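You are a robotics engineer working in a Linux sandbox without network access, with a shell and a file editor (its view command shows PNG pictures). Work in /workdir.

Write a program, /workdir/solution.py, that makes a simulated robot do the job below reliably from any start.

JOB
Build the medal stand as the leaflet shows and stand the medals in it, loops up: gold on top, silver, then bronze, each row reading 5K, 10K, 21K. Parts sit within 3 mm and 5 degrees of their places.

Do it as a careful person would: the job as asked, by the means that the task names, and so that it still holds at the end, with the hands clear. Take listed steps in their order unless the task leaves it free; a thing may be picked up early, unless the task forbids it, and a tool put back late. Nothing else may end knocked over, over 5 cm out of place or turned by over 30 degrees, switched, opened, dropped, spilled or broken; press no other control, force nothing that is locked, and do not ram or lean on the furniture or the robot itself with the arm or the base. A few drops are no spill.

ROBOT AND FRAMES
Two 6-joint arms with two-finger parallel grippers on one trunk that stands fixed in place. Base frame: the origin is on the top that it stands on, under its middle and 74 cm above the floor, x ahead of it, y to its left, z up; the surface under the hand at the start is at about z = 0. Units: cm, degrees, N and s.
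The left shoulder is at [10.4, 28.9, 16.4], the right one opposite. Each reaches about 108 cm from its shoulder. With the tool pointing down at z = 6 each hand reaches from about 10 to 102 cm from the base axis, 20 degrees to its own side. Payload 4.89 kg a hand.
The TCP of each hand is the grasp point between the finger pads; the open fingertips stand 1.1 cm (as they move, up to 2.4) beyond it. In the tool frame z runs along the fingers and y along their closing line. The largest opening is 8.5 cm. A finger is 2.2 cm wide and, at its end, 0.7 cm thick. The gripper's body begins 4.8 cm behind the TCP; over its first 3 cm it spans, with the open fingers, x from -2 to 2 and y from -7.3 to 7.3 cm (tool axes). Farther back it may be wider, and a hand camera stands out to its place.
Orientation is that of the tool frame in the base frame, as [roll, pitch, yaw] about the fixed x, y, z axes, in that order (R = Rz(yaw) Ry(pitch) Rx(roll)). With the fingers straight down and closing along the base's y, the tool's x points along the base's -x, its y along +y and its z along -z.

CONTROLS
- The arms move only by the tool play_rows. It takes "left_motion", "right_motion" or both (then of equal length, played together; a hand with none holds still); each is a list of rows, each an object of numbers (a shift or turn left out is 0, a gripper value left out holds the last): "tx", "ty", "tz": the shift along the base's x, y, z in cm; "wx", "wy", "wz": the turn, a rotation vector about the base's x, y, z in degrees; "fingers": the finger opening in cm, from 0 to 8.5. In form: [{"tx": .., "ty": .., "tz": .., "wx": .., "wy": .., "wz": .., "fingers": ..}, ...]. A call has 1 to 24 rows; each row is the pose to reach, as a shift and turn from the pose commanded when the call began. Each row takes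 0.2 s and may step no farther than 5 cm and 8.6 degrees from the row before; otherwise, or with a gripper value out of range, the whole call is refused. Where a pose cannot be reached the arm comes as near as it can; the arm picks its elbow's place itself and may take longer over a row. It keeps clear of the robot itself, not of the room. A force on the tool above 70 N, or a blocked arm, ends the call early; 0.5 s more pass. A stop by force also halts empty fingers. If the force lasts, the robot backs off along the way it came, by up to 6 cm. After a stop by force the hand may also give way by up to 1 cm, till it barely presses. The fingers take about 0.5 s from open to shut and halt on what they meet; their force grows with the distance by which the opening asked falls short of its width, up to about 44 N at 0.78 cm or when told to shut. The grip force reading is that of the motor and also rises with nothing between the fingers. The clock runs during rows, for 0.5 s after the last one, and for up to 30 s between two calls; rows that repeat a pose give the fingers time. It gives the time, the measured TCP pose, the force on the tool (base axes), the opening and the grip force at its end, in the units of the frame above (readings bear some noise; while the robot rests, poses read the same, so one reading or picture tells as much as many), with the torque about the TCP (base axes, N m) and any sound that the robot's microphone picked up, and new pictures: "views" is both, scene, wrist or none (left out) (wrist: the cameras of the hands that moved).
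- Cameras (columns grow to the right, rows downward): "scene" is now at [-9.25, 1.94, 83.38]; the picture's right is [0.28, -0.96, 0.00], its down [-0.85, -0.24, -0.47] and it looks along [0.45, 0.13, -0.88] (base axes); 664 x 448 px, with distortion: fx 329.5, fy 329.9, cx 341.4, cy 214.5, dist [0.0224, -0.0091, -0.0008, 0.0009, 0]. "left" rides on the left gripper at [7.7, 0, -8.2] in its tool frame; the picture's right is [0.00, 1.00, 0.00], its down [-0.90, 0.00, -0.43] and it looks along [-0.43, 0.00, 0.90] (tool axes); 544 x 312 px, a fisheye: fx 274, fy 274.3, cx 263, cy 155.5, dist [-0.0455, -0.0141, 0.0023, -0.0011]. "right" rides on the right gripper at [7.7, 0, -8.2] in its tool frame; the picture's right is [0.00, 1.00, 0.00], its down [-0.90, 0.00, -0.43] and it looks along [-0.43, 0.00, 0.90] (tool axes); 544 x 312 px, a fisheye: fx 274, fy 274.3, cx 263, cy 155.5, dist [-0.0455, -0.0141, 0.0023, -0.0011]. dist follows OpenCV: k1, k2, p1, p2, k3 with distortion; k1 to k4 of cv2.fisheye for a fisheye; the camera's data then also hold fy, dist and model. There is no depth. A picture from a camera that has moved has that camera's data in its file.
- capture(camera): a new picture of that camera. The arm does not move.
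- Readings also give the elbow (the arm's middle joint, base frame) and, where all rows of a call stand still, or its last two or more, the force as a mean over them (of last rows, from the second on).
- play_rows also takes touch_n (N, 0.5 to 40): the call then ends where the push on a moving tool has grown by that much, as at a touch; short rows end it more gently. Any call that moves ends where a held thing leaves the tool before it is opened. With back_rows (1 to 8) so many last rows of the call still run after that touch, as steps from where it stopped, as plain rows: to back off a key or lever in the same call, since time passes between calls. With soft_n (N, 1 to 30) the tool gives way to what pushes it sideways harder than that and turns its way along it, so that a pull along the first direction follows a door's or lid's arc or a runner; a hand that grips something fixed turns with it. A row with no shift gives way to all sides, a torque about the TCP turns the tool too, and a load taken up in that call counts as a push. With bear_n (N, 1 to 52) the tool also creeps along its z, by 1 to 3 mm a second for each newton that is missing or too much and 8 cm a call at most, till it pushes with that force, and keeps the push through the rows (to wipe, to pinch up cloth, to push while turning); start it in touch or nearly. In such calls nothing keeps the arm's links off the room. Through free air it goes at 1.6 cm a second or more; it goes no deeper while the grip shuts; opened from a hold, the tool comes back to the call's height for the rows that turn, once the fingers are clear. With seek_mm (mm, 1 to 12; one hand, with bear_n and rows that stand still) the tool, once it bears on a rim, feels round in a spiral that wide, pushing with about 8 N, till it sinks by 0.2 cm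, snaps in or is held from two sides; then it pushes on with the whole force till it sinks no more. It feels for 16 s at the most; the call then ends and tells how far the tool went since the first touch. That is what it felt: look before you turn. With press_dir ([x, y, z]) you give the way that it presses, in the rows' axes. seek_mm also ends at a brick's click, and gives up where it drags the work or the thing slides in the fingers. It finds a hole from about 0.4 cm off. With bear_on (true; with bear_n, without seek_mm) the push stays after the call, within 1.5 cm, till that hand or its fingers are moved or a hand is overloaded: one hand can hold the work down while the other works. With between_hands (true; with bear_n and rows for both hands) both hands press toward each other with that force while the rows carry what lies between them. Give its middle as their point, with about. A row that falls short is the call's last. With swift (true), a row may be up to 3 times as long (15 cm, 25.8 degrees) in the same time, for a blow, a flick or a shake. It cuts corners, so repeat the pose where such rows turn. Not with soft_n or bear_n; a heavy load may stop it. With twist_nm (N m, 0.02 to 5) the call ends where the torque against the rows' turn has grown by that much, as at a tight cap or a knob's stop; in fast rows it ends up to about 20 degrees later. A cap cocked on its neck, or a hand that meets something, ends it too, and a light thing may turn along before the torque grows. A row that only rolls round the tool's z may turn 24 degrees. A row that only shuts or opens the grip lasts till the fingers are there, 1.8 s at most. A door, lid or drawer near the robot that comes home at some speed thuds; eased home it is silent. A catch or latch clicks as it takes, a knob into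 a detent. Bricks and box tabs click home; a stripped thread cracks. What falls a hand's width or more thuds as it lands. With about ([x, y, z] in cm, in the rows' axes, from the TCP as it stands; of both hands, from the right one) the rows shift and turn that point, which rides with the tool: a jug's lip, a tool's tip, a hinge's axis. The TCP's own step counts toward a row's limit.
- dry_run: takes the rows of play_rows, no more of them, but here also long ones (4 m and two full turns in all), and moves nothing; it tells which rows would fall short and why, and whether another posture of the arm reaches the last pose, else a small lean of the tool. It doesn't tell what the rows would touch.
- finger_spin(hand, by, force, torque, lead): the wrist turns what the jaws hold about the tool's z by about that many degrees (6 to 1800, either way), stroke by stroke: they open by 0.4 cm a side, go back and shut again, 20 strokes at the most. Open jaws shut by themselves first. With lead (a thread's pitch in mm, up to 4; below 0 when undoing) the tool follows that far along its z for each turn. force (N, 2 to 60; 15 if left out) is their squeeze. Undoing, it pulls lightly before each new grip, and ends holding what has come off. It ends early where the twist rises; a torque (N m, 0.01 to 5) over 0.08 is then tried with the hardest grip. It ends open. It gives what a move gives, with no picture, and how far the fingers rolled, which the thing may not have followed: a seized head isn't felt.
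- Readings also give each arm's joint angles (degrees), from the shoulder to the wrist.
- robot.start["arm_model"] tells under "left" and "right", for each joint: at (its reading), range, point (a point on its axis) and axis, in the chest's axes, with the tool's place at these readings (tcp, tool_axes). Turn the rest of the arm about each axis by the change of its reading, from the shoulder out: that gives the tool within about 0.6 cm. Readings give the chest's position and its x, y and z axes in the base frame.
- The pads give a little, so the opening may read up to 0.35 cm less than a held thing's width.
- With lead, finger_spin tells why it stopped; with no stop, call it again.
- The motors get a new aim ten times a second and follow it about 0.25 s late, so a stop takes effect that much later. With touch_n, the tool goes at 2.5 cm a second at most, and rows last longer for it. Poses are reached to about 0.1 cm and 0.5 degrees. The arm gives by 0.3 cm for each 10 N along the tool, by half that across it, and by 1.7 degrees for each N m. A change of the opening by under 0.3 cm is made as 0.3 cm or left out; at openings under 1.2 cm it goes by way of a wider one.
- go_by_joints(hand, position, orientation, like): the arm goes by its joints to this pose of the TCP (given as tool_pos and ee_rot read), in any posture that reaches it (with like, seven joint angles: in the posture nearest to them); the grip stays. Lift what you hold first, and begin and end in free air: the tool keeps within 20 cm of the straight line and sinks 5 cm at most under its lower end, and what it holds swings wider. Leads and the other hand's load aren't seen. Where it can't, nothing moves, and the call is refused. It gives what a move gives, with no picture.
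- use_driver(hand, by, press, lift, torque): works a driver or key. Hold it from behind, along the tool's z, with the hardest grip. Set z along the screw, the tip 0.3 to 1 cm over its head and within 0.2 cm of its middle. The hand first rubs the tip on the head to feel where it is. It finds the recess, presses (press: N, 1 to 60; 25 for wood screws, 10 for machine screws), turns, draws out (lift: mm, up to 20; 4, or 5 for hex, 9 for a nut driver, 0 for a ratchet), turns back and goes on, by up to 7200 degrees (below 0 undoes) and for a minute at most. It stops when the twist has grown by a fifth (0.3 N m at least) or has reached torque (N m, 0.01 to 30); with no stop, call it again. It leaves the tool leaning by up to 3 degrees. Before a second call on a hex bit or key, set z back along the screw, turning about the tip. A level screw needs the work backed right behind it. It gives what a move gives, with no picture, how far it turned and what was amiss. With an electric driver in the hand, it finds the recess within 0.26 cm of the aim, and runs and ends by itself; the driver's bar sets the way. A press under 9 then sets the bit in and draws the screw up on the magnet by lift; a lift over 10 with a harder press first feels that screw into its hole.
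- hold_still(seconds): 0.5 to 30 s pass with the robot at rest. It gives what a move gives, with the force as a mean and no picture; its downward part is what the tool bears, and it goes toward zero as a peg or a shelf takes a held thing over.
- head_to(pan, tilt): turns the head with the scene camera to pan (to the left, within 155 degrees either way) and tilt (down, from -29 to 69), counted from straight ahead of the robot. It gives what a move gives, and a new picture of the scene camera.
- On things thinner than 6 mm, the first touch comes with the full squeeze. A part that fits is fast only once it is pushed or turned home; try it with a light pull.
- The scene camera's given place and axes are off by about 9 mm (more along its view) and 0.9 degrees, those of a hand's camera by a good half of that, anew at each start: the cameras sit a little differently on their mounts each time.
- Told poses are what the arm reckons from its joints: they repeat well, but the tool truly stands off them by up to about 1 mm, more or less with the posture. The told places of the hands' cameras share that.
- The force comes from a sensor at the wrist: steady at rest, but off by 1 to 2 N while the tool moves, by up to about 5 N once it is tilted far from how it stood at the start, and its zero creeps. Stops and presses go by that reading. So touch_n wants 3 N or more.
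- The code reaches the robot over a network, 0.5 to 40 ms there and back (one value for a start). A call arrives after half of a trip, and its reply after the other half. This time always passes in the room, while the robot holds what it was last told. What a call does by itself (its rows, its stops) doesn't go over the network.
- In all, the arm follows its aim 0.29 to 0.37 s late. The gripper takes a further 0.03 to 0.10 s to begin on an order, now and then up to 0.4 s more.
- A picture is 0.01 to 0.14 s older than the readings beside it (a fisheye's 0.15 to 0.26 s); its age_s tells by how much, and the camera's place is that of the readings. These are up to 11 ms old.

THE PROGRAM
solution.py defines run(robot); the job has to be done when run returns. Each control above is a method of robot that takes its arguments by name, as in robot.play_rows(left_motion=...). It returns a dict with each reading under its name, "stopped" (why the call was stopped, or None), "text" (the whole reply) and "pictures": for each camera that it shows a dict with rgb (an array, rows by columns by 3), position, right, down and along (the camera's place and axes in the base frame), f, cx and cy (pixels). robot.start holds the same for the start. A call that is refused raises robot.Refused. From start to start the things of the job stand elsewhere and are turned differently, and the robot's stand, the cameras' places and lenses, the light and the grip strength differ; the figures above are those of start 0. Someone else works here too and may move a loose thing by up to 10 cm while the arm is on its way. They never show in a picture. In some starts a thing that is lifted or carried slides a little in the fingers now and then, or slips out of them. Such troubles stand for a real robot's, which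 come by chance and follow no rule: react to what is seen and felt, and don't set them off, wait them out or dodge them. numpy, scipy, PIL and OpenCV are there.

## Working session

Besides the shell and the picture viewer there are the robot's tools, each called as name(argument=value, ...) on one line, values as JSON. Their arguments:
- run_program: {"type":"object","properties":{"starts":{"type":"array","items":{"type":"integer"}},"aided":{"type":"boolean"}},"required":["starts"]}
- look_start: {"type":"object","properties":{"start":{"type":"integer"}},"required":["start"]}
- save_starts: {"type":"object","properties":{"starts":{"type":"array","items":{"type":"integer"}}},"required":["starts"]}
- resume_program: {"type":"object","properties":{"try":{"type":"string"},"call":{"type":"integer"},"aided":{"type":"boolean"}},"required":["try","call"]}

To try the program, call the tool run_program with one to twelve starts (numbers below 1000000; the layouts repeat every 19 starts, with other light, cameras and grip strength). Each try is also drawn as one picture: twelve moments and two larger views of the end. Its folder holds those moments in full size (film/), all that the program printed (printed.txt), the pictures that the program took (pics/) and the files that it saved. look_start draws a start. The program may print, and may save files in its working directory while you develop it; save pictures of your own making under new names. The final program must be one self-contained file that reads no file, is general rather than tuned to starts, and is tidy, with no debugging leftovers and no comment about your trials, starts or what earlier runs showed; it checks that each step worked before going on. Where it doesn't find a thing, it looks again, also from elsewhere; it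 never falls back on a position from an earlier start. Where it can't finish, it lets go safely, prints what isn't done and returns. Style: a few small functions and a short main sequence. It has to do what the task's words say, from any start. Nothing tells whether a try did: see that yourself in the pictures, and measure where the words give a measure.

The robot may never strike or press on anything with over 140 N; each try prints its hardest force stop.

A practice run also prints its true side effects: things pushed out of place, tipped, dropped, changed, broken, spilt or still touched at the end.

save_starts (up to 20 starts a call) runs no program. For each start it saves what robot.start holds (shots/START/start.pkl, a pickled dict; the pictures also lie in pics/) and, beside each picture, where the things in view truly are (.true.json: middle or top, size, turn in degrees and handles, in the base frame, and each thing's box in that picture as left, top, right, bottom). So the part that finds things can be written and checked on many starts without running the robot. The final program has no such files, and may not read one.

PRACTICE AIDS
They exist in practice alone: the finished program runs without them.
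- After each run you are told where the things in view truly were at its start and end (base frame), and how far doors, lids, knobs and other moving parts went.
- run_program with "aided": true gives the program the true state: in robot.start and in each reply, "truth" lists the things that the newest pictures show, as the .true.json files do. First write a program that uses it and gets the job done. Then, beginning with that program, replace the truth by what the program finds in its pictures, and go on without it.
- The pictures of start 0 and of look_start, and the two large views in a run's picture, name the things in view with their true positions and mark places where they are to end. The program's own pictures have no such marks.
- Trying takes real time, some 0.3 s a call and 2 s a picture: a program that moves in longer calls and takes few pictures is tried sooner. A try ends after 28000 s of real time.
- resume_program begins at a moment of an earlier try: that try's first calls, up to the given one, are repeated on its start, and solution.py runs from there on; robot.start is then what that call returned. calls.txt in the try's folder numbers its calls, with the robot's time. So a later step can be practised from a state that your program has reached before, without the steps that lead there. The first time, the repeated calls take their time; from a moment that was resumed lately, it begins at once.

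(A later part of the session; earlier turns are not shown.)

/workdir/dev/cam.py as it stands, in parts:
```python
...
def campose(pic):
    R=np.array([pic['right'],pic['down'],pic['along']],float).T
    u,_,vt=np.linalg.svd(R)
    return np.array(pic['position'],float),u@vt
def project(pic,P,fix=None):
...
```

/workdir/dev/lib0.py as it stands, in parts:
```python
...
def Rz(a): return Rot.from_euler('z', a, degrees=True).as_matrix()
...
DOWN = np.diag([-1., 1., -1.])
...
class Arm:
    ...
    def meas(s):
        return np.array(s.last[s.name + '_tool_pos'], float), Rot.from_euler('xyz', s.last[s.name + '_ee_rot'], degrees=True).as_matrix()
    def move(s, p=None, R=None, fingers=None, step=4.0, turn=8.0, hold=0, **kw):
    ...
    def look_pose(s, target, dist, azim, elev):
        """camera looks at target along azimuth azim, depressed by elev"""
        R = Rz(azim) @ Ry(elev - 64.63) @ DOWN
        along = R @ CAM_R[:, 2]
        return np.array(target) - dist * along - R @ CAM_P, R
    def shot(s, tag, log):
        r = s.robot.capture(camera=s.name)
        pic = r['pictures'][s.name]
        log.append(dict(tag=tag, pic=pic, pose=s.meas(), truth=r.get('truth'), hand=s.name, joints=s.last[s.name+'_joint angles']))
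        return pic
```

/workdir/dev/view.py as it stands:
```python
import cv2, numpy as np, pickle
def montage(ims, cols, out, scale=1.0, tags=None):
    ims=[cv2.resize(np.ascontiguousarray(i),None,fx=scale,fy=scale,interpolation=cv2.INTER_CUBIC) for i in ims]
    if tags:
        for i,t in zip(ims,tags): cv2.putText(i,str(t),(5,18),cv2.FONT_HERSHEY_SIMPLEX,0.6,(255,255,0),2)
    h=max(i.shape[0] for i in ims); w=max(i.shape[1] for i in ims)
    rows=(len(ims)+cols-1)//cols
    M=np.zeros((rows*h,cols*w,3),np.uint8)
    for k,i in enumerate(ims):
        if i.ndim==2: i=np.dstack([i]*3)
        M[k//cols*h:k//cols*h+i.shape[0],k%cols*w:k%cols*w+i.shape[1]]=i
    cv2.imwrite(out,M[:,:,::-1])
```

View /workdir/pics/a.png

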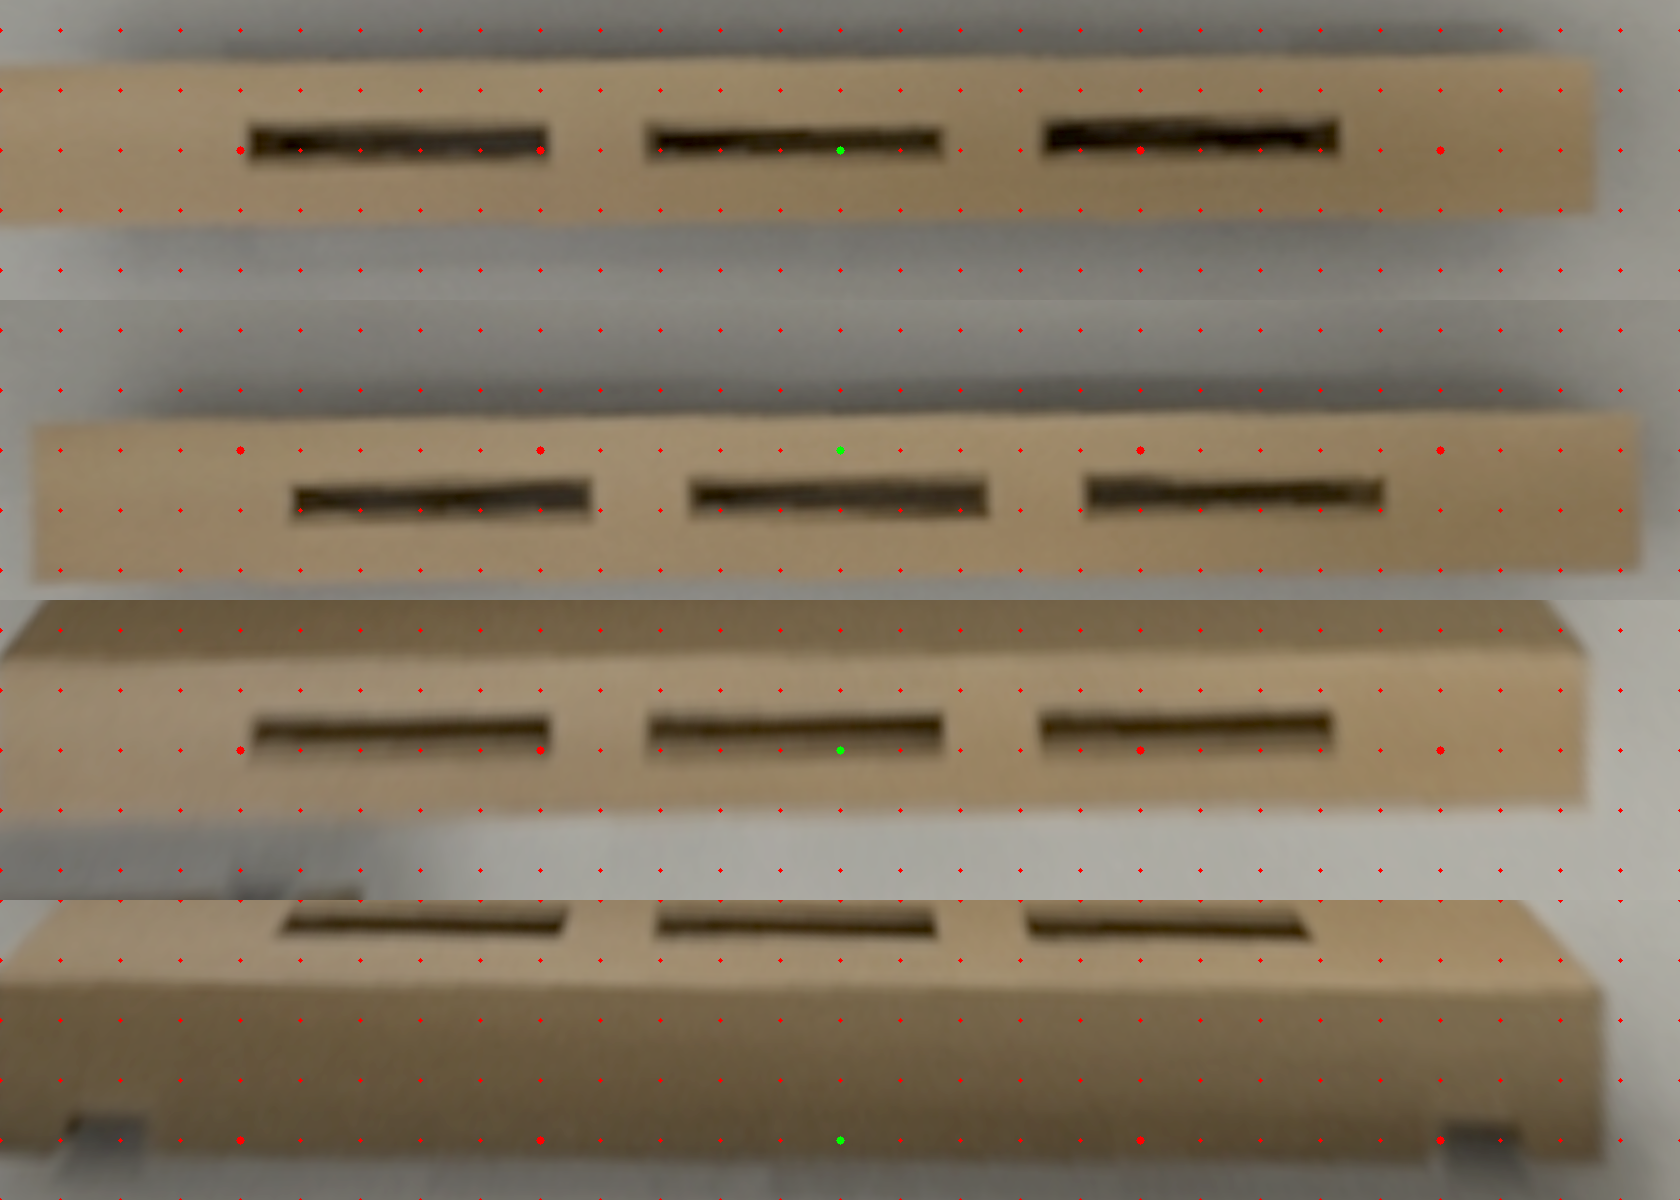

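View /workdir/pics/b.png

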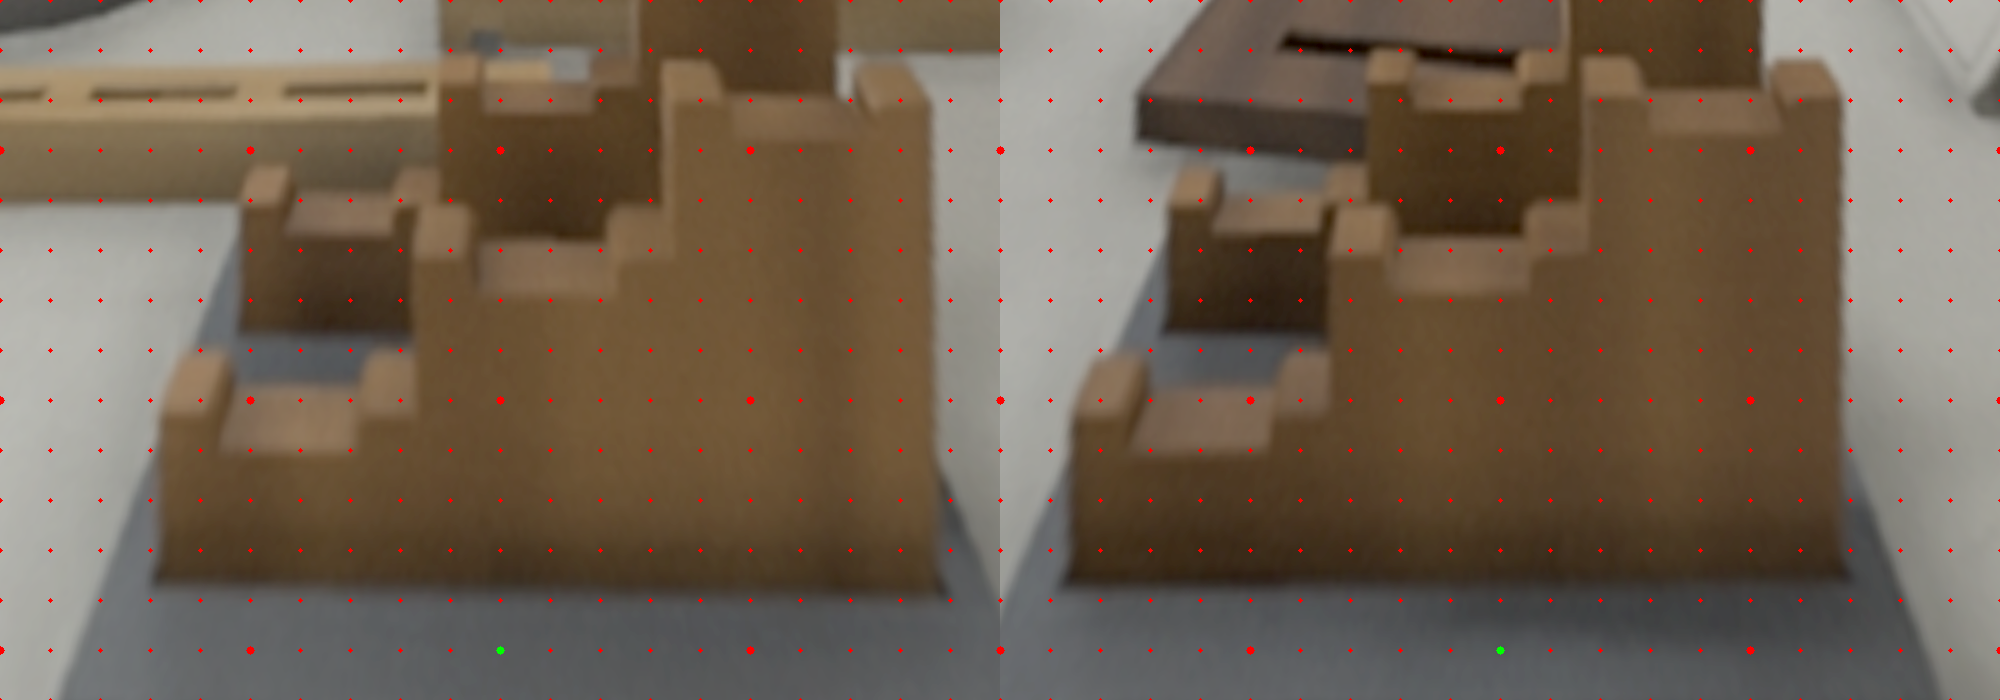

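```bash
cd /workdir; cat > dev/meas.py <<'EOF'
import sys; sys.path.insert(0,'dev')
from view import *; from cam import *
from scipy.optimize import least_squares
X,Y,Z=np.eye(3)
def seg(a,b,n1,n2,n):
    a,b=np.array(a,float),np.array(b,float)
    t=(np.arange(n)+1.)/(n+1)
    P=a+t[:,None]*(b-a); T=(b-a)/np.linalg.norm(b-a)
    return np.hstack([P,np.tile(np.r_[T,n1,n2],(n,1))])
def rim(cx,cy,l,w,z,nl,nw,slot=False):
    o=[]
    for s in (-1,1):
        o.append(seg([cx-l/2,cy+s*w/2,z],[cx+l/2,cy+s*w/2,z],Z,(-s if slot else s)*Y,nl))
        o.append(seg([cx+s*l/2,cy-w/2,z],[cx+s*l/2,cy+w/2,z],Z,(-s if slot else s)*X,nw))
    return o
def base(d):
    o=rim(0,0,29,20,2,40,28)
    for s in (-1,1): o+=rim(s*d['sx'],d['sy'],d['sw'],d['sl'],2,2,24,True)
    o+=rim(0,d['ty'],d['tl'],d['tw'],2,18,1,True)
    return np.vstack(o),[([0,0,1],[14.5,10,1])]
def rail(d):
    o=rim(0,0,26,2.6,2.8,40,4)
    for s in (-1,0,1): o+=rim(s*d['mx'],0,d['ml'],d['mw'],2.8,8,1,True)
    for s in (-1,1):
        for t in (-1,1):
            o.append(seg([s*13,t*1.3,0],[s*13,t*1.3,2.8],s*X,t*Y,4))
            o.append(seg([s*d['nx']-d['nw']/2,t*1.3,d['nh']],[s*d['nx']+d['nw']/2,t*1.3,d['nh']],t*Y,t*Y,2))
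            for u in (-1,1): o.append(seg([s*d['nx']+u*d['nw']/2,t*1.3,0],[s*d['nx']+u*d['nw']/2,t*1.3,d['nh']],t*Y,t*Y,1))
    return np.vstack(o),[([0,0,1.4],[13,1.3,1.4])]
def side(d):
    pts=[(-7.5,2.0)];B=[]
    for k in range(3):
        y=-5+5*k; z=11.1-(2-k)*d['step']; w=d['gw']/2; g=d['gd']
        pts+=[(y-2.5,z),(y-w,z),(y-w,z-g),(y+w,z-g),(y+w,z),(y+2.5,z)]
        B+=[([0,y,(z-g)/2],[.6,2.5,(z-g)/2])]+[([0,y+s*(2.5+w)/2,z/2],[.6,(2.5-w)/2,z/2]) for s in (-1,1)]
    pts.append((7.5,2.0))
    o=[];N=[]
    for a,b in zip(pts,pts[1:]):
        t=np.subtract(b,a); t=t/np.linalg.norm(t); N.append(np.array([0,-t[1],t[0]]))
        n=6 if a[1]==2 or b[1]==2 else 3 if abs(a[0]-b[0])>2 or abs(a[1]-b[1])>2 else 1
        for s in (-1,1): o.append(seg([s*.6,*a],[s*.6,*b],s*X,N[-1],n))
    for a,n1,n2 in zip(pts[1:],N,N[1:]):
        if np.cross(n1,n2)[0]<0: o.append(seg([-.6,*a],[.6,*a],n1,n2,2))
    return np.vstack(o),B
def hidden(P,c,boxes):
    h=np.zeros(len(P),bool)
    for (o,R,cen,half) in boxes:
        p=(P-o)@R-cen; d=(c-P)@R; d[np.abs(d)<1e-9]=1e-9
        t1=(-np.array(half)+.02-p)/d; t2=(np.array(half)-.02-p)/d
        lo=np.minimum(t1,t2).max(1); hi=np.maximum(t1,t2).min(1)
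        h|=(hi>np.maximum(lo,0))&(lo<1)
    return h
def find_edges(pic,uv,nrm,R):
    im=cv2.GaussianBlur(pic['rgb'].astype(np.float32),(0,0),0.6)
    s=np.arange(-R-1,R+1.01,0.25)
    tg=np.stack([-nrm[:,1],nrm[:,0]],1)
    prof=0
    for t in (-1,0,1):
        q=(uv[:,None]+s[None,:,None]*nrm[:,None]+t*tg[:,None]).astype(np.float32)
        prof=prof+cv2.remap(im,q[...,0],q[...,1],cv2.INTER_CUBIC)/3
    g=np.linalg.norm(prof[:,4:]-prof[:,:-4],axis=2); s=s[2:-2]
    pk=(g[:,1:-1]>=g[:,:-2])&(g[:,1:-1]>g[:,2:])
    sc=np.where(pk,g[:,1:-1]*np.exp(-0.5*(s[1:-1]/(0.7*R))**2),0)
    k=sc.argmax(1)+1; i=np.arange(len(k))
    a,b,c=g[i,k-1],g[i,k],g[i,k+1]
    off=s[k]+0.25*0.5*(a-c)/np.minimum(a-2*b+c,-1e-6)
    return off,np.where(sc.max(1)>0,b,0)
def finger_mask(pic):
    g=pic['rgb'].astype(int); d=((g.max(2)<60)&(g.max(2)-g.min(2)<12)).astype(np.uint8)
    d=cv2.morphologyEx(d,cv2.MORPH_OPEN,np.ones((9,9),np.uint8))
    return cv2.dilate(d,np.ones((25,25),np.uint8))>0
def bundle(views,things,dims,free,ranges=(14,10,6,4,3,2,2),out=None,fix0=None):
    fix=np.zeros(6) if fix0 is None else fix0
    nt=len(things); nv=len(views)
    x=np.r_[fix,0,np.ravel([t[1] for t in things]),[dims[k] for k in free],np.zeros(nv*6)]
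    x0=x.copy()
    def world(x):
        d=dict(dims); d.update(zip(free,x[7+3*nt:]))
        S=[];B=[]
        for i,(f,_) in enumerate(things):
            s,b=f(d); p=x[7+3*i:10+3*i]; R=Rz(p[2]); o=np.array([p[0],p[1],x[6]])
            S.append(np.hstack([s[:,:3]@R.T+o,s[:,3:6]@R.T,s[:,6:9]@R.T,s[:,9:]@R.T])); B+=[(o,R,*q) for q in b]
        return np.vstack(S),B
    def vfix(x,j): return x[:6]+x[len(x)-6*nv+6*j:][:6]
    masks=[finger_mask(v['pic']) for v in views]
    for it,Rr in enumerate(ranges):
        S,B=world(x); obs=[]
        for j,v in enumerate(views):
            pic=v['pic']; c=campose(pic)[0]; e=c-S[:,:3]; dist=np.linalg.norm(e,axis=1); e/=dist[:,None]
            f1=(e*S[:,6:9]).sum(1); f2=(e*S[:,9:]).sum(1)
            uv=project(pic,S[:,:3],vfix(x,j)); t=project(pic,S[:,:3]+.01*S[:,3:6],vfix(x,j))-uv
            ok=(np.maximum(f1,f2)>0.3)&~((np.minimum(f1,f2)>0)&(np.minimum(f1,f2)<.25))&(dist<38)&(uv[:,0]>40)&(uv[:,0]<490)&(uv[:,1]>8)&(uv[:,1]<304)&(np.abs((e*S[:,3:6]).sum(1))<.85)
            idx=np.where(ok)[0]
            idx=idx[~masks[j][uv[idx,1].astype(int),uv[idx,0].astype(int)]]
            idx=idx[~hidden(S[idx,:3],c,B)]
            if not len(idx): obs.append(None); continue
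            n=np.stack([t[idx,1],-t[idx,0]],1); n/=np.linalg.norm(n,axis=1)[:,None]
            off,st=find_edges(pic,uv[idx],n,Rr); k=st>5
            obs.append((idx[k],(uv[idx]+off[:,None]*n)[k],n[k]))
        def res(x):
            S,_=world(x); r=[]
            for j,(v,o) in enumerate(zip(views,obs)):
                if o is not None: r.append(((project(v['pic'],S[o[0],:3],vfix(x,j))-o[1])*o[2]).sum(1))
            return np.concatenate(r)
        pw=np.r_[np.full(7,1.),np.zeros(3*nt),np.full(len(free),1000. if it<3 else 1.),np.tile([60,60,60,60,60,60],nv)*(10 if it<3 else 1)]
        for _ in range(3):
            r=res(x); J=np.stack([(res(x+1e-4*e)-r)/1e-4 for e in np.eye(len(x))],1) if _==0 else J
            w=1/(1+(r/(Rr/5))**2)
            x=x-np.linalg.solve(J.T@(w[:,None]*J)+np.diag(pw**2+1e-6),J.T@(w*r)+pw**2*(x-x0))
        r=res(x); print(Rr,len(r),np.median(np.abs(r)).round(3))
    np.set_printoptions(precision=3,suppress=True,linewidth=150)
    print('fix',x[:6],'z',x[6]); print(x[7:7+3*nt].reshape(-1,3)); print({k:round(float(v),3) for k,v in zip(free,x[7+3*nt:])})
    print('view rms',x[-6*nv:].reshape(-1,6).std(0))
    return x,[vfix(x,j) for j in range(nv)]
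if __name__=='__main__':
    log=pickle.load(open('runs/003_start15/log.pkl','rb'))
    views=log[10:29]
    dims=dict(sx=11.1,sy=1.5,sw=1.3,sl=15.1,ty=-8.3,tl=11.1,tw=.55,mx=6.4,ml=4.8,mw=.55,nx=11.1,nw=1.3,nh=.6,step=3,gw=2.7,gd=.8)
    things=[(base,[28.9,-5.9,-83]),(side,[29,20.2,-90]),(side,[28.9,15.2,-90]),(rail,[16.7,27.1,1]),(rail,[38.2,34.9,-2]),(rail,[31.5,49.4,-149])]
    x,F=bundle(views,things,dims,list(dims),fix0=np.array([.6,0,-.5,0,0,0]))
    pickle.dump((x,F),open('dev/b1.pkl','wb'))
EOF
time python3 dev/meas.py
```

```text
14 5014 0.956
10 4937 0.486
6 4909 0.348
4 4902 0.214
3 4882 0.207
2 4871 0.201
2 4873 0.197
fix [ 0.545 -0.094  0.682 -0.557  0.63  -0.009] z -0.04839598386888179
[[  28.861   -5.957  -82.88 ]
 [  28.971   20.13   -90.327]
 [  28.925   15.144  -90.392]
 [  16.674   27.111    1.009]
 [  38.29    34.941   -1.611]
 [  31.558   49.381 -148.419]]
{'sx': 10.963, 'sy': 1.512, 'sw': 1.355, 'sl': 15.02, 'ty': -8.526, 'tl': 11.117, 'tw': 0.608, 'mx': 6.407, 'ml': 4.84, 'mw': 0.551, 'nx': 10.996, 'nw': 1.332, 'nh': 0.734, 'step': 3.004, 'gw': 2.742, 'gd': 0.684}
view rms [0.008 0.008 0.006 0.004 0.004 0.004]
real	0m7.189s
user	0m7.965s
sys	0m0.116s
```

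```bash
cd /workdir; cat > dev/e2.py <<'EOF'

def row(d, R0=None, R1=None):
    w = np.zeros(3) if R0 is None else Rot.from_matrix(R1 @ R0.T).as_rotvec(degrees=True)
    return dict(zip(('tx', 'ty', 'tz', 'wx', 'wy', 'wz'), map(float, np.r_[d, w])))

def run(robot):
    log = []
    L, Rr = Arm(robot, 'left'), Arm(robot, 'right')
    print([a for a in dir(robot) if not a.startswith('_')])
    L.move(L.p + [0, 0, 8]); Rr.move(Rr.p + [0, 0, 10])
    L.move([40, 45, 35], hold=2)
    for tgt in ([30, 50, 3], [20, 57, 3], [16, 27, 3], [10, 0, 10], [30, -60, 5], [35, -40, 5]):
        t = time.time()
        r = robot.dry_run(left_motion=[row([tgt[0] - 40, tgt[1] - 45, -10]), row(np.array(tgt) - L.p)])
        print(tgt, time.time() - t, r)
    r = robot.dry_run(left_motion=[row([0, 0, 0], DOWN, Rz(a) @ DOWN) for a in (60, 120, 179)])
    print(r)
    r = robot.dry_run(left_motion=[dict(wz=a) for a in (60, 120, 180, 240, 300)])
    print(r)
    r = robot.dry_run(left_motion=[dict(wz=-a) for a in (60, 120, 180, 240, 300)])
    print(r)
    c = np.array([35.8, -19.9, 3])
    Rr.move([38, -20, 30], DOWN)
    for az, el, d in ((0, 90, 26), (0, 65, 26), (0, 50, 27), (45, 55, 25), (87, 90, 25), (87, 65, 25), (87, 40, 25), (130, 55, 25), (177, 65, 25), (177, 90, 25), (90, 90, 35), (0, 90, 35), (-45, 60, 25), (-93, 65, 25), (-93, 40, 25), (-93, 90, 22)):
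        p, R = Rr.look_pose(c, d, az, el)
        Rr.move(p, R, hold=2); Rr.shot(f'medal{az}_{el}', log)
    Rr.move([35, -20, 30], DOWN)
    for az, el, d in ((0, 90, 30), (90, 90, 30), (90, 60, 30), (170, 90, 30)):
        p, R = Rr.look_pose([25.8, 10.5, 2], d, az, el)
        Rr.move(p, R, hold=2); Rr.shot(f'base{az}_{el}', log)
    Rr.move([35, -10, 25], Rz(90) @ DOWN)
    p, R = L.look_pose([35, -10, 31], 28, -90, 15)
    L.move([35, 30, 35], Rz(-90) @ DOWN); L.move(p, R)
    Rr.move([35, -10, 25], DOWN)
    for yaw in (0, 90):
        Rr.move(None, Rz(yaw) @ DOWN)
        for w in (8.5, 4, 2, 0):
            Rr.move(fingers=w, hold=4); L.shot(f'grip{yaw}_{w}', log)
            log[-1]['other'] = Rr.meas(); log[-1]['width'] = Rr.last['right_width']
            if yaw == 0: Rr.shot(f'own{w}', log)
    print([l['tag'] for l in log])
    pickle.dump(log, open('log.pkl', 'wb'))
EOF
cat dev/lib0.py dev/e2.py > solution.py
```

```text
(no output)
```

run_program(starts=[2], aided=true)

```text
start 2: the program ran to its end; ended at 91 s after 80 calls; force stops 0; side effects: none; picture: runs/004_start2/film.png
truly, at the start (base frame, cm): medal stand base middle [25.8, 10.5, 1.0], turned -85.0 degrees; stepped side middle [31.0, 35.8, 6.1], turned -91.0 degrees; stepped side middle [30.9, 30.8, 6.1], turned -91.0 degrees; slotted rail middle [33.7, 41.4, 1.4], turned 0.0 degrees; slotted rail middle [44.0, 47.8, 1.4], turned 8.0 degrees; slotted rail middle [28.5, 60.3, 1.4], turned -168.0 degrees; title plate middle [28.0, -19.5, 2.3], turned -93.0 degrees; round bronze medal middle [38.0, -20.0, 3.5], turned -93.0 degrees; six sided bronze medal middle [42.7, -26.6, 3.4], turned -93.0 degrees; square bronze medal middle [33.3, -13.3, 3.3],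 turned -93.0 degrees; round silver medal middle [43.3, -13.8, 3.5], turned -93.0 degrees; six sided silver medal middle [32.7, -26.1, 3.4], turned -93.0 degrees; square silver medal middle [38.3, -13.6, 3.3], turned -93.0 degrees; round gold medal middle [33.0, -19.7, 3.5], turned -93.0 degrees; six sided gold medal middle [37.7, -26.4, 3.4], turned -93.0 degrees; square gold medal middle [43.0, -20.2, 3.3], turned -93.0 degrees
truly, at the end (base frame, cm): medal stand base middle [25.8, 10.5, 1.0], turned -85.0 degrees; stepped side middle [31.0, 35.8, 6.1], turned -91.0 degrees; stepped side middle [30.9, 30.8, 6.1], turned -91.0 degrees; slotted rail middle [33.7, 41.4, 1.4], turned 0.0 degrees; slotted rail middle [44.0, 47.8, 1.4], turned 8.0 degrees; slotted rail middle [28.5, 60.3, 1.4], turned -168.0 degrees; title plate middle [28.0, -19.5, 2.3], turned -93.0 degrees; round bronze medal middle [38.0, -20.0, 3.5], turned -93.0 degrees; six sided bronze medal middle [42.7, -26.6, 3.4], turned -93.0 degrees; square bronze medal middle [33.3, -13.3, 3.3], turned -93.0 degrees; round silver medal middle [43.3, -13.8, 3.5], turned -93.0 degrees; six sided silver medal middle [32.7, -26.1, 3.4], turned -93.0 degrees; square silver medal middle [38.3, -13.6, 3.3], turned -93.0 degrees; round gold medal middle [33.0, -19.7, 3.5], turned -93.0 degrees; six sided gold medal middle [37.7, -26.4, 3.4], turned -93.0 degrees; square gold medal middle [43.0, -20.2, 3.3], turned -93.0 degrees
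, 'foot_top_z': [0.0, 2.0]}, {'name': 'stepped side', 'centre': [31.0, 35.8, 6.1], 'size': [1.2, 15.0, 10.1], 'yaw': -91.0, 'tilt': 0, 'foot_top_z': [1.0, 11.1]}, {'name': 'stepped side', 'centre': [30.9, 30.8, 6.1], 'size': [1.2, 15.0, 10.1], 'yaw': -91.0, 'tilt': 0, 'foot_top_z': [1.0, 11.1]}, {'name': 'slotted rail', 'centre': [33.7, 41.4, 1.4], 'size': [26.0, 2.6, 2.8], 'yaw': 0.0, 'tilt': 0, 'foot_top_z': [0.0, 2.8]}, {'name': 'slotted rail', 'centre': [44.0, 47.8, 1.4], 'size': [26.0, 2.6, 2.8], 'yaw': 8.0, 'tilt': 0, 'foot_top_z': [0.0, 2.8]}, {'name': 'slotted rail', 'centre': [28.5, 60.3, 1.4], 'size': [26.0, 2.6, 2.8], 'yaw': -168.0, 'tilt': 0, 'foot_top_z': [0.0, 2.8]}, {'name': 'title plate', 'centre': [28.0, -19.5, 2.3], 'size': [11.0, 0.4, 3.4], 'yaw': -93.0, 'tilt': 0, 'foot_top_z': [0.6, 4.0]}, {'name': 'round bronze medal', 'centre': [38.0, -20.0, 3.5], 'size': [5.0, 0.4, 5.7], 'yaw': -93.0, 'tilt': 0, 'foot_top_z': [0.6, 6.3]}, {'name': 'six sided bronze medal', 'centre': [42.7, -26.6, 3.4], 'size': [5.6, 0.4, 5.6], 'yaw': -93.0, 'tilt': 0, 'foot_top_z': [0.6, 6.2]}, {'name': 'square bronze medal', 'centre': [33.3, -13.3, 3.3], 'size': [4.6, 0.4, 5.3], 'yaw': -93.0, 'tilt': 0, 'foot_top_z': [0.6, 5.9]}, {'name': 'round silver medal', 'centre': [43.3, -13.8, 3.5], 'size': [5.0, 0.4, 5.7], 'yaw': -93.0, 'tilt': 0, 'foot_top_z': [0.6, 6.3]}, {'name': 'six sided silver medal', 'centre': [32.7, -26.1, 3.4], 'size': [5.6, 0.4, 5.6], 'yaw': -93.0, 'tilt': 0, 'foot_top_z': [0.6, 6.2]}, {'name': 'square silver medal', 'centre': [38.3, -13.6, 3.3], 'size': [4.6, 0.4, 5.3], 'yaw': -93.0, 'tilt': 0, 'foot_top_z': [0.6, 5.9]}, {'name': 'round gold medal', 'centre': [33.0, -19.7, 3.5], 'size': [5.0, 0.4, 5.7], 'yaw': -93.0, 'tilt': 0, 'foot_top_z': [0.6, 6.3]}, {'name':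 'six sided gold medal', 'centre': [37.7, -26.4, 3.4], 'size': [5.6, 0.4, 5.6], 'yaw': -93.0, 'tilt': 0, 'foot_top_z': [0.6, 6.2]}, {'name': 'square gold medal', 'centre': [43.0, -20.2, 3.3], 'size': [4.6, 0.4, 5.3], 'yaw': -93.0, 'tilt': 0, 'foot_top_z': [0.6, 5.9]}], 'pictures': {}}
['medal0_90', 'medal0_65', 'medal0_50', 'medal45_55', 'medal87_90', 'medal87_65', 'medal87_40', 'medal130_55', 'medal177_65', 'medal177_90', 'medal90_90', 'medal0_90', 'medal-45_60', 'medal-93_65', 'medal-93_40', 'medal-93_90', 'base0_90', 'base90_90', 'base90_60', 'base170_90', 'grip0_8.5', 'own8.5', 'grip0_4', 'own4', 'grip0_2', 'own2', 'grip0_0', 'own0', 'grip90_8.5', 'grip90_4', 'grip90_2', 'grip90_0']
```

```bash
cd /workdir; cat runs/*start2/printed.txt | cut -c1-900 | head -60
```

```text
['Refused', 'start']
[30, 50, 3] 0.26655030250549316 {'stopped': None, 'text': 'every row is in reach', 'every row is in reach': '', 'truth': [{'name': 'medal stand base', 'centre': [25.8, 10.5, 1.0], 'size': [29.0, 20.0, 2.0], 'yaw': -85.0, 'tilt': 0, 'foot_top_z': [0.0, 2.0]}, {'name': 'stepped side', 'centre': [31.0, 35.8, 6.1], 'size': [1.2, 15.0, 10.1], 'yaw': -91.0, 'tilt': 0, 'foot_top_z': [1.0, 11.1]}, {'name': 'stepped side', 'centre': [30.9, 30.8, 6.1], 'size': [1.2, 15.0, 10.1], 'yaw': -91.0, 'tilt': 0, 'foot_top_z': [1.0, 11.1]}, {'name': 'slotted rail', 'centre': [33.7, 41.4, 1.4], 'size': [26.0, 2.6, 2.8], 'yaw': 0.0, 'tilt': 0, 'foot_top_z': [0.0, 2.8]}, {'name': 'slotted rail', 'centre': [44.0, 47.8, 1.4], 'size': [26.0, 2.6, 2.8], 'yaw': 8.0, 'tilt': 0, 'foot_top_z': [0.0, 2.8]}, {'name': 'slotted rail', 'centre': [28.5, 60.3, 1.4], 'size': [26.0, 2.6, 2.8], 'yaw': -168.0, 'tilt': 0, 'foot_t
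[20, 57, 3] 0.07237410545349121 {'stopped': None, 'text': "left hand would fall short: row 2 (row 2: the arm would meet the robot's body; short by 13.1 cm and 0.0 degrees; no clear posture reaches the last pose from here; it does with the tool turned by [-15.0, 0.0, 0.0] degrees about the base axes)", 'left hand would fall short': "row 2 (row 2: the arm would meet the robot's body; short by 13.1 cm and 0.0 degrees; no clear posture reaches the last pose from here; it does with the tool turned by [-15.0, 0.0, 0.0] degrees about the base axes)", 'truth': [{'name': 'medal stand base', 'centre': [25.8, 10.5, 1.0], 'size': [29.0, 20.0, 2.0], 'yaw': -85.0, 'tilt': 0, 'foot_top_z': [0.0, 2.0]}, {'name': 'stepped side', 'centre': [31.0, 35.8, 6.1], 'size': [1.2, 15.0, 10.1], 'yaw': -91.0, 'tilt': 0, 'foot_top_z': [1.0, 11.1]}, {'name': 'stepped side', 'centre': [30.9, 30.8, 6.1], 'size': [1.2, 1
[16, 27, 3] 0.08159518241882324 {'stopped': None, 'text': "left hand would fall short: row 2 (row 2: the arm would meet the robot's body; short by 12.8 cm and 0.0 degrees; no clear posture reaches the last pose from here; it does with the tool turned by [21.0, 21.0, 0.0] degrees about the base axes)", 'left hand would fall short': "row 2 (row 2: the arm would meet the robot's body; short by 12.8 cm and 0.0 degrees; no clear posture reaches the last pose from here; it does with the tool turned by [21.0, 21.0, 0.0] degrees about the base axes)", 'truth': [{'name': 'medal stand base', 'centre': [25.8, 10.5, 1.0], 'size': [29.0, 20.0, 2.0], 'yaw': -85.0, 'tilt': 0, 'foot_top_z': [0.0, 2.0]}, {'name': 'stepped side', 'centre': [31.0, 35.8, 6.1], 'size': [1.2, 15.0, 10.1], 'yaw': -91.0, 'tilt': 0, 'foot_top_z': [1.0, 11.1]}, {'name': 'stepped side', 'centre': [30.9, 30.8, 6.1], 'size': [1.2, 1
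[10, 0, 10] 0.058881282806396484 {'stopped': None, 'text': 'every row is in reach', 'every row is in reach': '', 'truth': [{'name': 'medal stand base', 'centre': [25.8, 10.5, 1.0], 'size': [29.0, 20.0, 2.0], 'yaw': -85.0, 'tilt': 0, 'foot_top_z': [0.0, 2.0]}, {'name': 'stepped side', 'centre': [31.0, 35.8, 6.1], 'size': [1.2, 15.0, 10.1], 'yaw': -91.0, 'tilt': 0, 'foot_top_z': [1.0, 11.1]}, {'name': 'stepped side', 'centre': [30.9, 30.8, 6.1], 'size': [1.2, 15.0, 10.1], 'yaw': -91.0, 'tilt': 0, 'foot_top_z': [1.0, 11.1]}, {'name': 'slotted rail', 'centre': [33.7, 41.4, 1.4], 'size': [26.0, 2.6, 2.8], 'yaw': 0.0, 'tilt': 0, 'foot_top_z': [0.0, 2.8]}, {'name': 'slotted rail', 'centre': [44.0, 47.8, 1.4], 'size': [26.0, 2.6, 2.8], 'yaw': 8.0, 'tilt': 0, 'foot_top_z': [0.0, 2.8]}, {'name': 'slotted rail', 'centre': [28.5, 60.3, 1.4], 'size': [26.0, 2.6, 2.8], 'yaw': -168.0, 'tilt': 0, 'foot_
[30, -60, 5] 0.13024044036865234 {'stopped': None, 'text': 'left hand would fall short: row 1, 2 (row 1: the arm would meet the other arm; short by 30.4 cm and 0.0 degrees; no clear posture reaches the last pose from here)', 'left hand would fall short': 'row 1, 2 (row 1: the arm would meet the other arm; short by 30.4 cm and 0.0 degrees; no clear posture reaches the last pose from here)', 'truth': [{'name': 'medal stand base', 'centre': [25.8, 10.5, 1.0], 'size': [29.0, 20.0, 2.0], 'yaw': -85.0, 'tilt': 0, 'foot_top_z': [0.0, 2.0]}, {'name': 'stepped side', 'centre': [31.0, 35.8, 6.1], 'size': [1.2, 15.0, 10.1], 'yaw': -91.0, 'tilt': 0, 'foot_top_z': [1.0, 11.1]}, {'name': 'stepped side', 'centre': [30.9, 30.8, 6.1], 'size': [1.2, 15.0, 10.1], 'yaw': -91.0, 'tilt': 0, 'foot_top_z': [1.0, 11.1]}, {'name': 'slotted rail', 'centre': [33.7, 41.4, 1.4], 'size': [26.0, 2.6, 2.8], 'yaw': 0.0,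 
[35, -40, 5] 0.11517333984375 {'stopped': None, 'text': 'left hand would fall short: row 1, 2 (row 1: the arm would meet the other arm; short by 10.7 cm and 0.0 degrees; another posture of the arm reaches the last pose)', 'left hand would fall short': 'row 1, 2 (row 1: the arm would meet the other arm; short by 10.7 cm and 0.0 degrees; another posture of the arm reaches the last pose)', 'truth': [{'name': 'medal stand base', 'centre': [25.8, 10.5, 1.0], 'size': [29.0, 20.0, 2.0], 'yaw': -85.0, 'tilt': 0, 'foot_top_z': [0.0, 2.0]}, {'name': 'stepped side', 'centre': [31.0, 35.8, 6.1], 'size': [1.2, 15.0, 10.1], 'yaw': -91.0, 'tilt': 0, 'foot_top_z': [1.0, 11.1]}, {'name': 'stepped side', 'centre': [30.9, 30.8, 6.1], 'size': [1.2, 15.0, 10.1], 'yaw': -91.0, 'tilt': 0, 'foot_top_z': [1.0, 11.1]}, {'name': 'slotted rail', 'centre': [33.7, 41.4, 1.4], 'size': [26.0, 2.6, 2.8], 'yaw': 0.0, 'ti
{'stopped': None, 'text': 'every row is in reach', 'every row is in reach': '', 'truth': [{'name': 'medal stand base', 'centre': [25.8, 10.5, 1.0], 'size': [29.0, 20.0, 2.0], 'yaw': -85.0, 'tilt': 0, 'foot_top_z': [0.0, 2.0]}, {'name': 'stepped side', 'centre': [31.0, 35.8, 6.1], 'size': [1.2, 15.0, 10.1], 'yaw': -91.0, 'tilt': 0, 'foot_top_z': [1.0, 11.1]}, {'name': 'stepped side', 'centre': [30.9, 30.8, 6.1], 'size': [1.2, 15.0, 10.1], 'yaw': -91.0, 'tilt': 0, 'foot_top_z': [1.0, 11.1]}, {'name': 'slotted rail', 'centre': [33.7, 41.4, 1.4], 'size': [26.0, 2.6, 2.8], 'yaw': 0.0, 'tilt': 0, 'foot_top_z': [0.0, 2.8]}, {'name': 'slotted rail', 'centre': [44.0, 47.8, 1.4], 'size': [26.0, 2.6, 2.8], 'yaw': 8.0, 'tilt': 0, 'foot_top_z': [0.0, 2.8]}, {'name': 'slotted rail', 'centre': [28.5, 60.3, 1.4], 'size': [26.0, 2.6, 2.8], 'yaw': -168.0, 'tilt': 0, 'foot_top_z': [0.0, 2.8]}, {'name': 'ti
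{'stopped': None, 'text': 'left hand would fall short: row 4, 5 (row 4: joint 6 at its end (1 is at the shoulder); short by 0.2 cm and 36.0 degrees; another posture of the arm reaches the last pose)', 'left hand would fall short': 'row 4, 5 (row 4: joint 6 at its end (1 is at the shoulder); short by 0.2 cm and 36.0 degrees; another posture of the arm reaches the last pose)', 'truth': [{'name': 'medal stand base', 'centre': [25.8, 10.5, 1.0], 'size': [29.0, 20.0, 2.0], 'yaw': -85.0, 'tilt': 0, 'foot_top_z': [0.0, 2.0]}, {'name': 'stepped side', 'centre': [31.0, 35.8, 6.1], 'size': [1.2, 15.0, 10.1], 'yaw': -91.0, 'tilt': 0, 'foot_top_z': [1.0, 11.1]}, {'name': 'stepped side', 'centre': [30.9, 30.8, 6.1], 'size': [1.2, 15.0, 10.1], 'yaw': -91.0, 'tilt': 0, 'foot_top_z': [1.0, 11.1]}, {'name': 'slotted rail', 'centre': [33.7, 41.4, 1.4], 'size': [26.0, 2.6, 2.8], 'yaw': 0.0, 'tilt': 0, 'foo
{'stopped': None, 'text': 'left hand would fall short: row 3, 4, 5 (row 3: joint 6 at its end (1 is at the shoulder); short by 0.1 cm and 33.0 degrees; another posture of the arm reaches the last pose)', 'left hand would fall short': 'row 3, 4, 5 (row 3: joint 6 at its end (1 is at the shoulder); short by 0.1 cm and 33.0 degrees; another posture of the arm reaches the last pose)', 'truth': [{'name': 'medal stand base', 'centre': [25.8, 10.5, 1.0], 'size': [29.0, 20.0, 2.0], 'yaw': -85.0, 'tilt': 0, 'foot_top_z': [0.0, 2.0]}, {'name': 'stepped side', 'centre': [31.0, 35.8, 6.1], 'size': [1.2, 15.0, 10.1], 'yaw': -91.0, 'tilt': 0, 'foot_top_z': [1.0, 11.1]}, {'name': 'stepped side', 'centre': [30.9, 30.8, 6.1], 'size': [1.2, 15.0, 10.1], 'yaw': -91.0, 'tilt': 0, 'foot_top_z': [1.0, 11.1]}, {'name': 'slotted rail', 'centre': [33.7, 41.4, 1.4], 'size': [26.0, 2.6, 2.8], 'yaw': 0.0, 'tilt': 0
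['medal0_90', 'medal0_65', 'medal0_50', 'medal45_55', 'medal87_90', 'medal87_65', 'medal87_40', 'medal130_55', 'medal177_65', 'medal177_90', 'medal90_90', 'medal0_90', 'medal-45_60', 'medal-93_65', 'medal-93_40', 'medal-93_90', 'base0_90', 'base90_90', 'base90_60', 'base170_90', 'grip0_8.5', 'own8.5', 'grip0_4', 'own4', 'grip0_2', 'own2', 'grip0_0', 'own0', 'grip90_8.5', 'grip90_4', 'grip90_2', 'grip90_0']
```

```bash
cd /workdir; python3 -c "
import sys; sys.path.insert(0,'dev')
from view import *
log=pickle.load(open('runs/004_start2/log.pkl','rb'))
def g(im): return (255*(im/255.)**0.65).astype(np.uint8)
def m(ix,o,c=3,s=1.2,x0=0,x1=544): montage([g(log[i]['pic']['rgb'][::-1,::-1][:,x0:x1]) for i in ix],c,o,s,[log[i]['tag'] for i in ix])
m([0,2,3,5,6,8],'pics/a.png',3,2,120,440);m([20,22,24,26,27,31],'pics/b.png',3,1.6,80,480)
"
```

```text
(no output)
```

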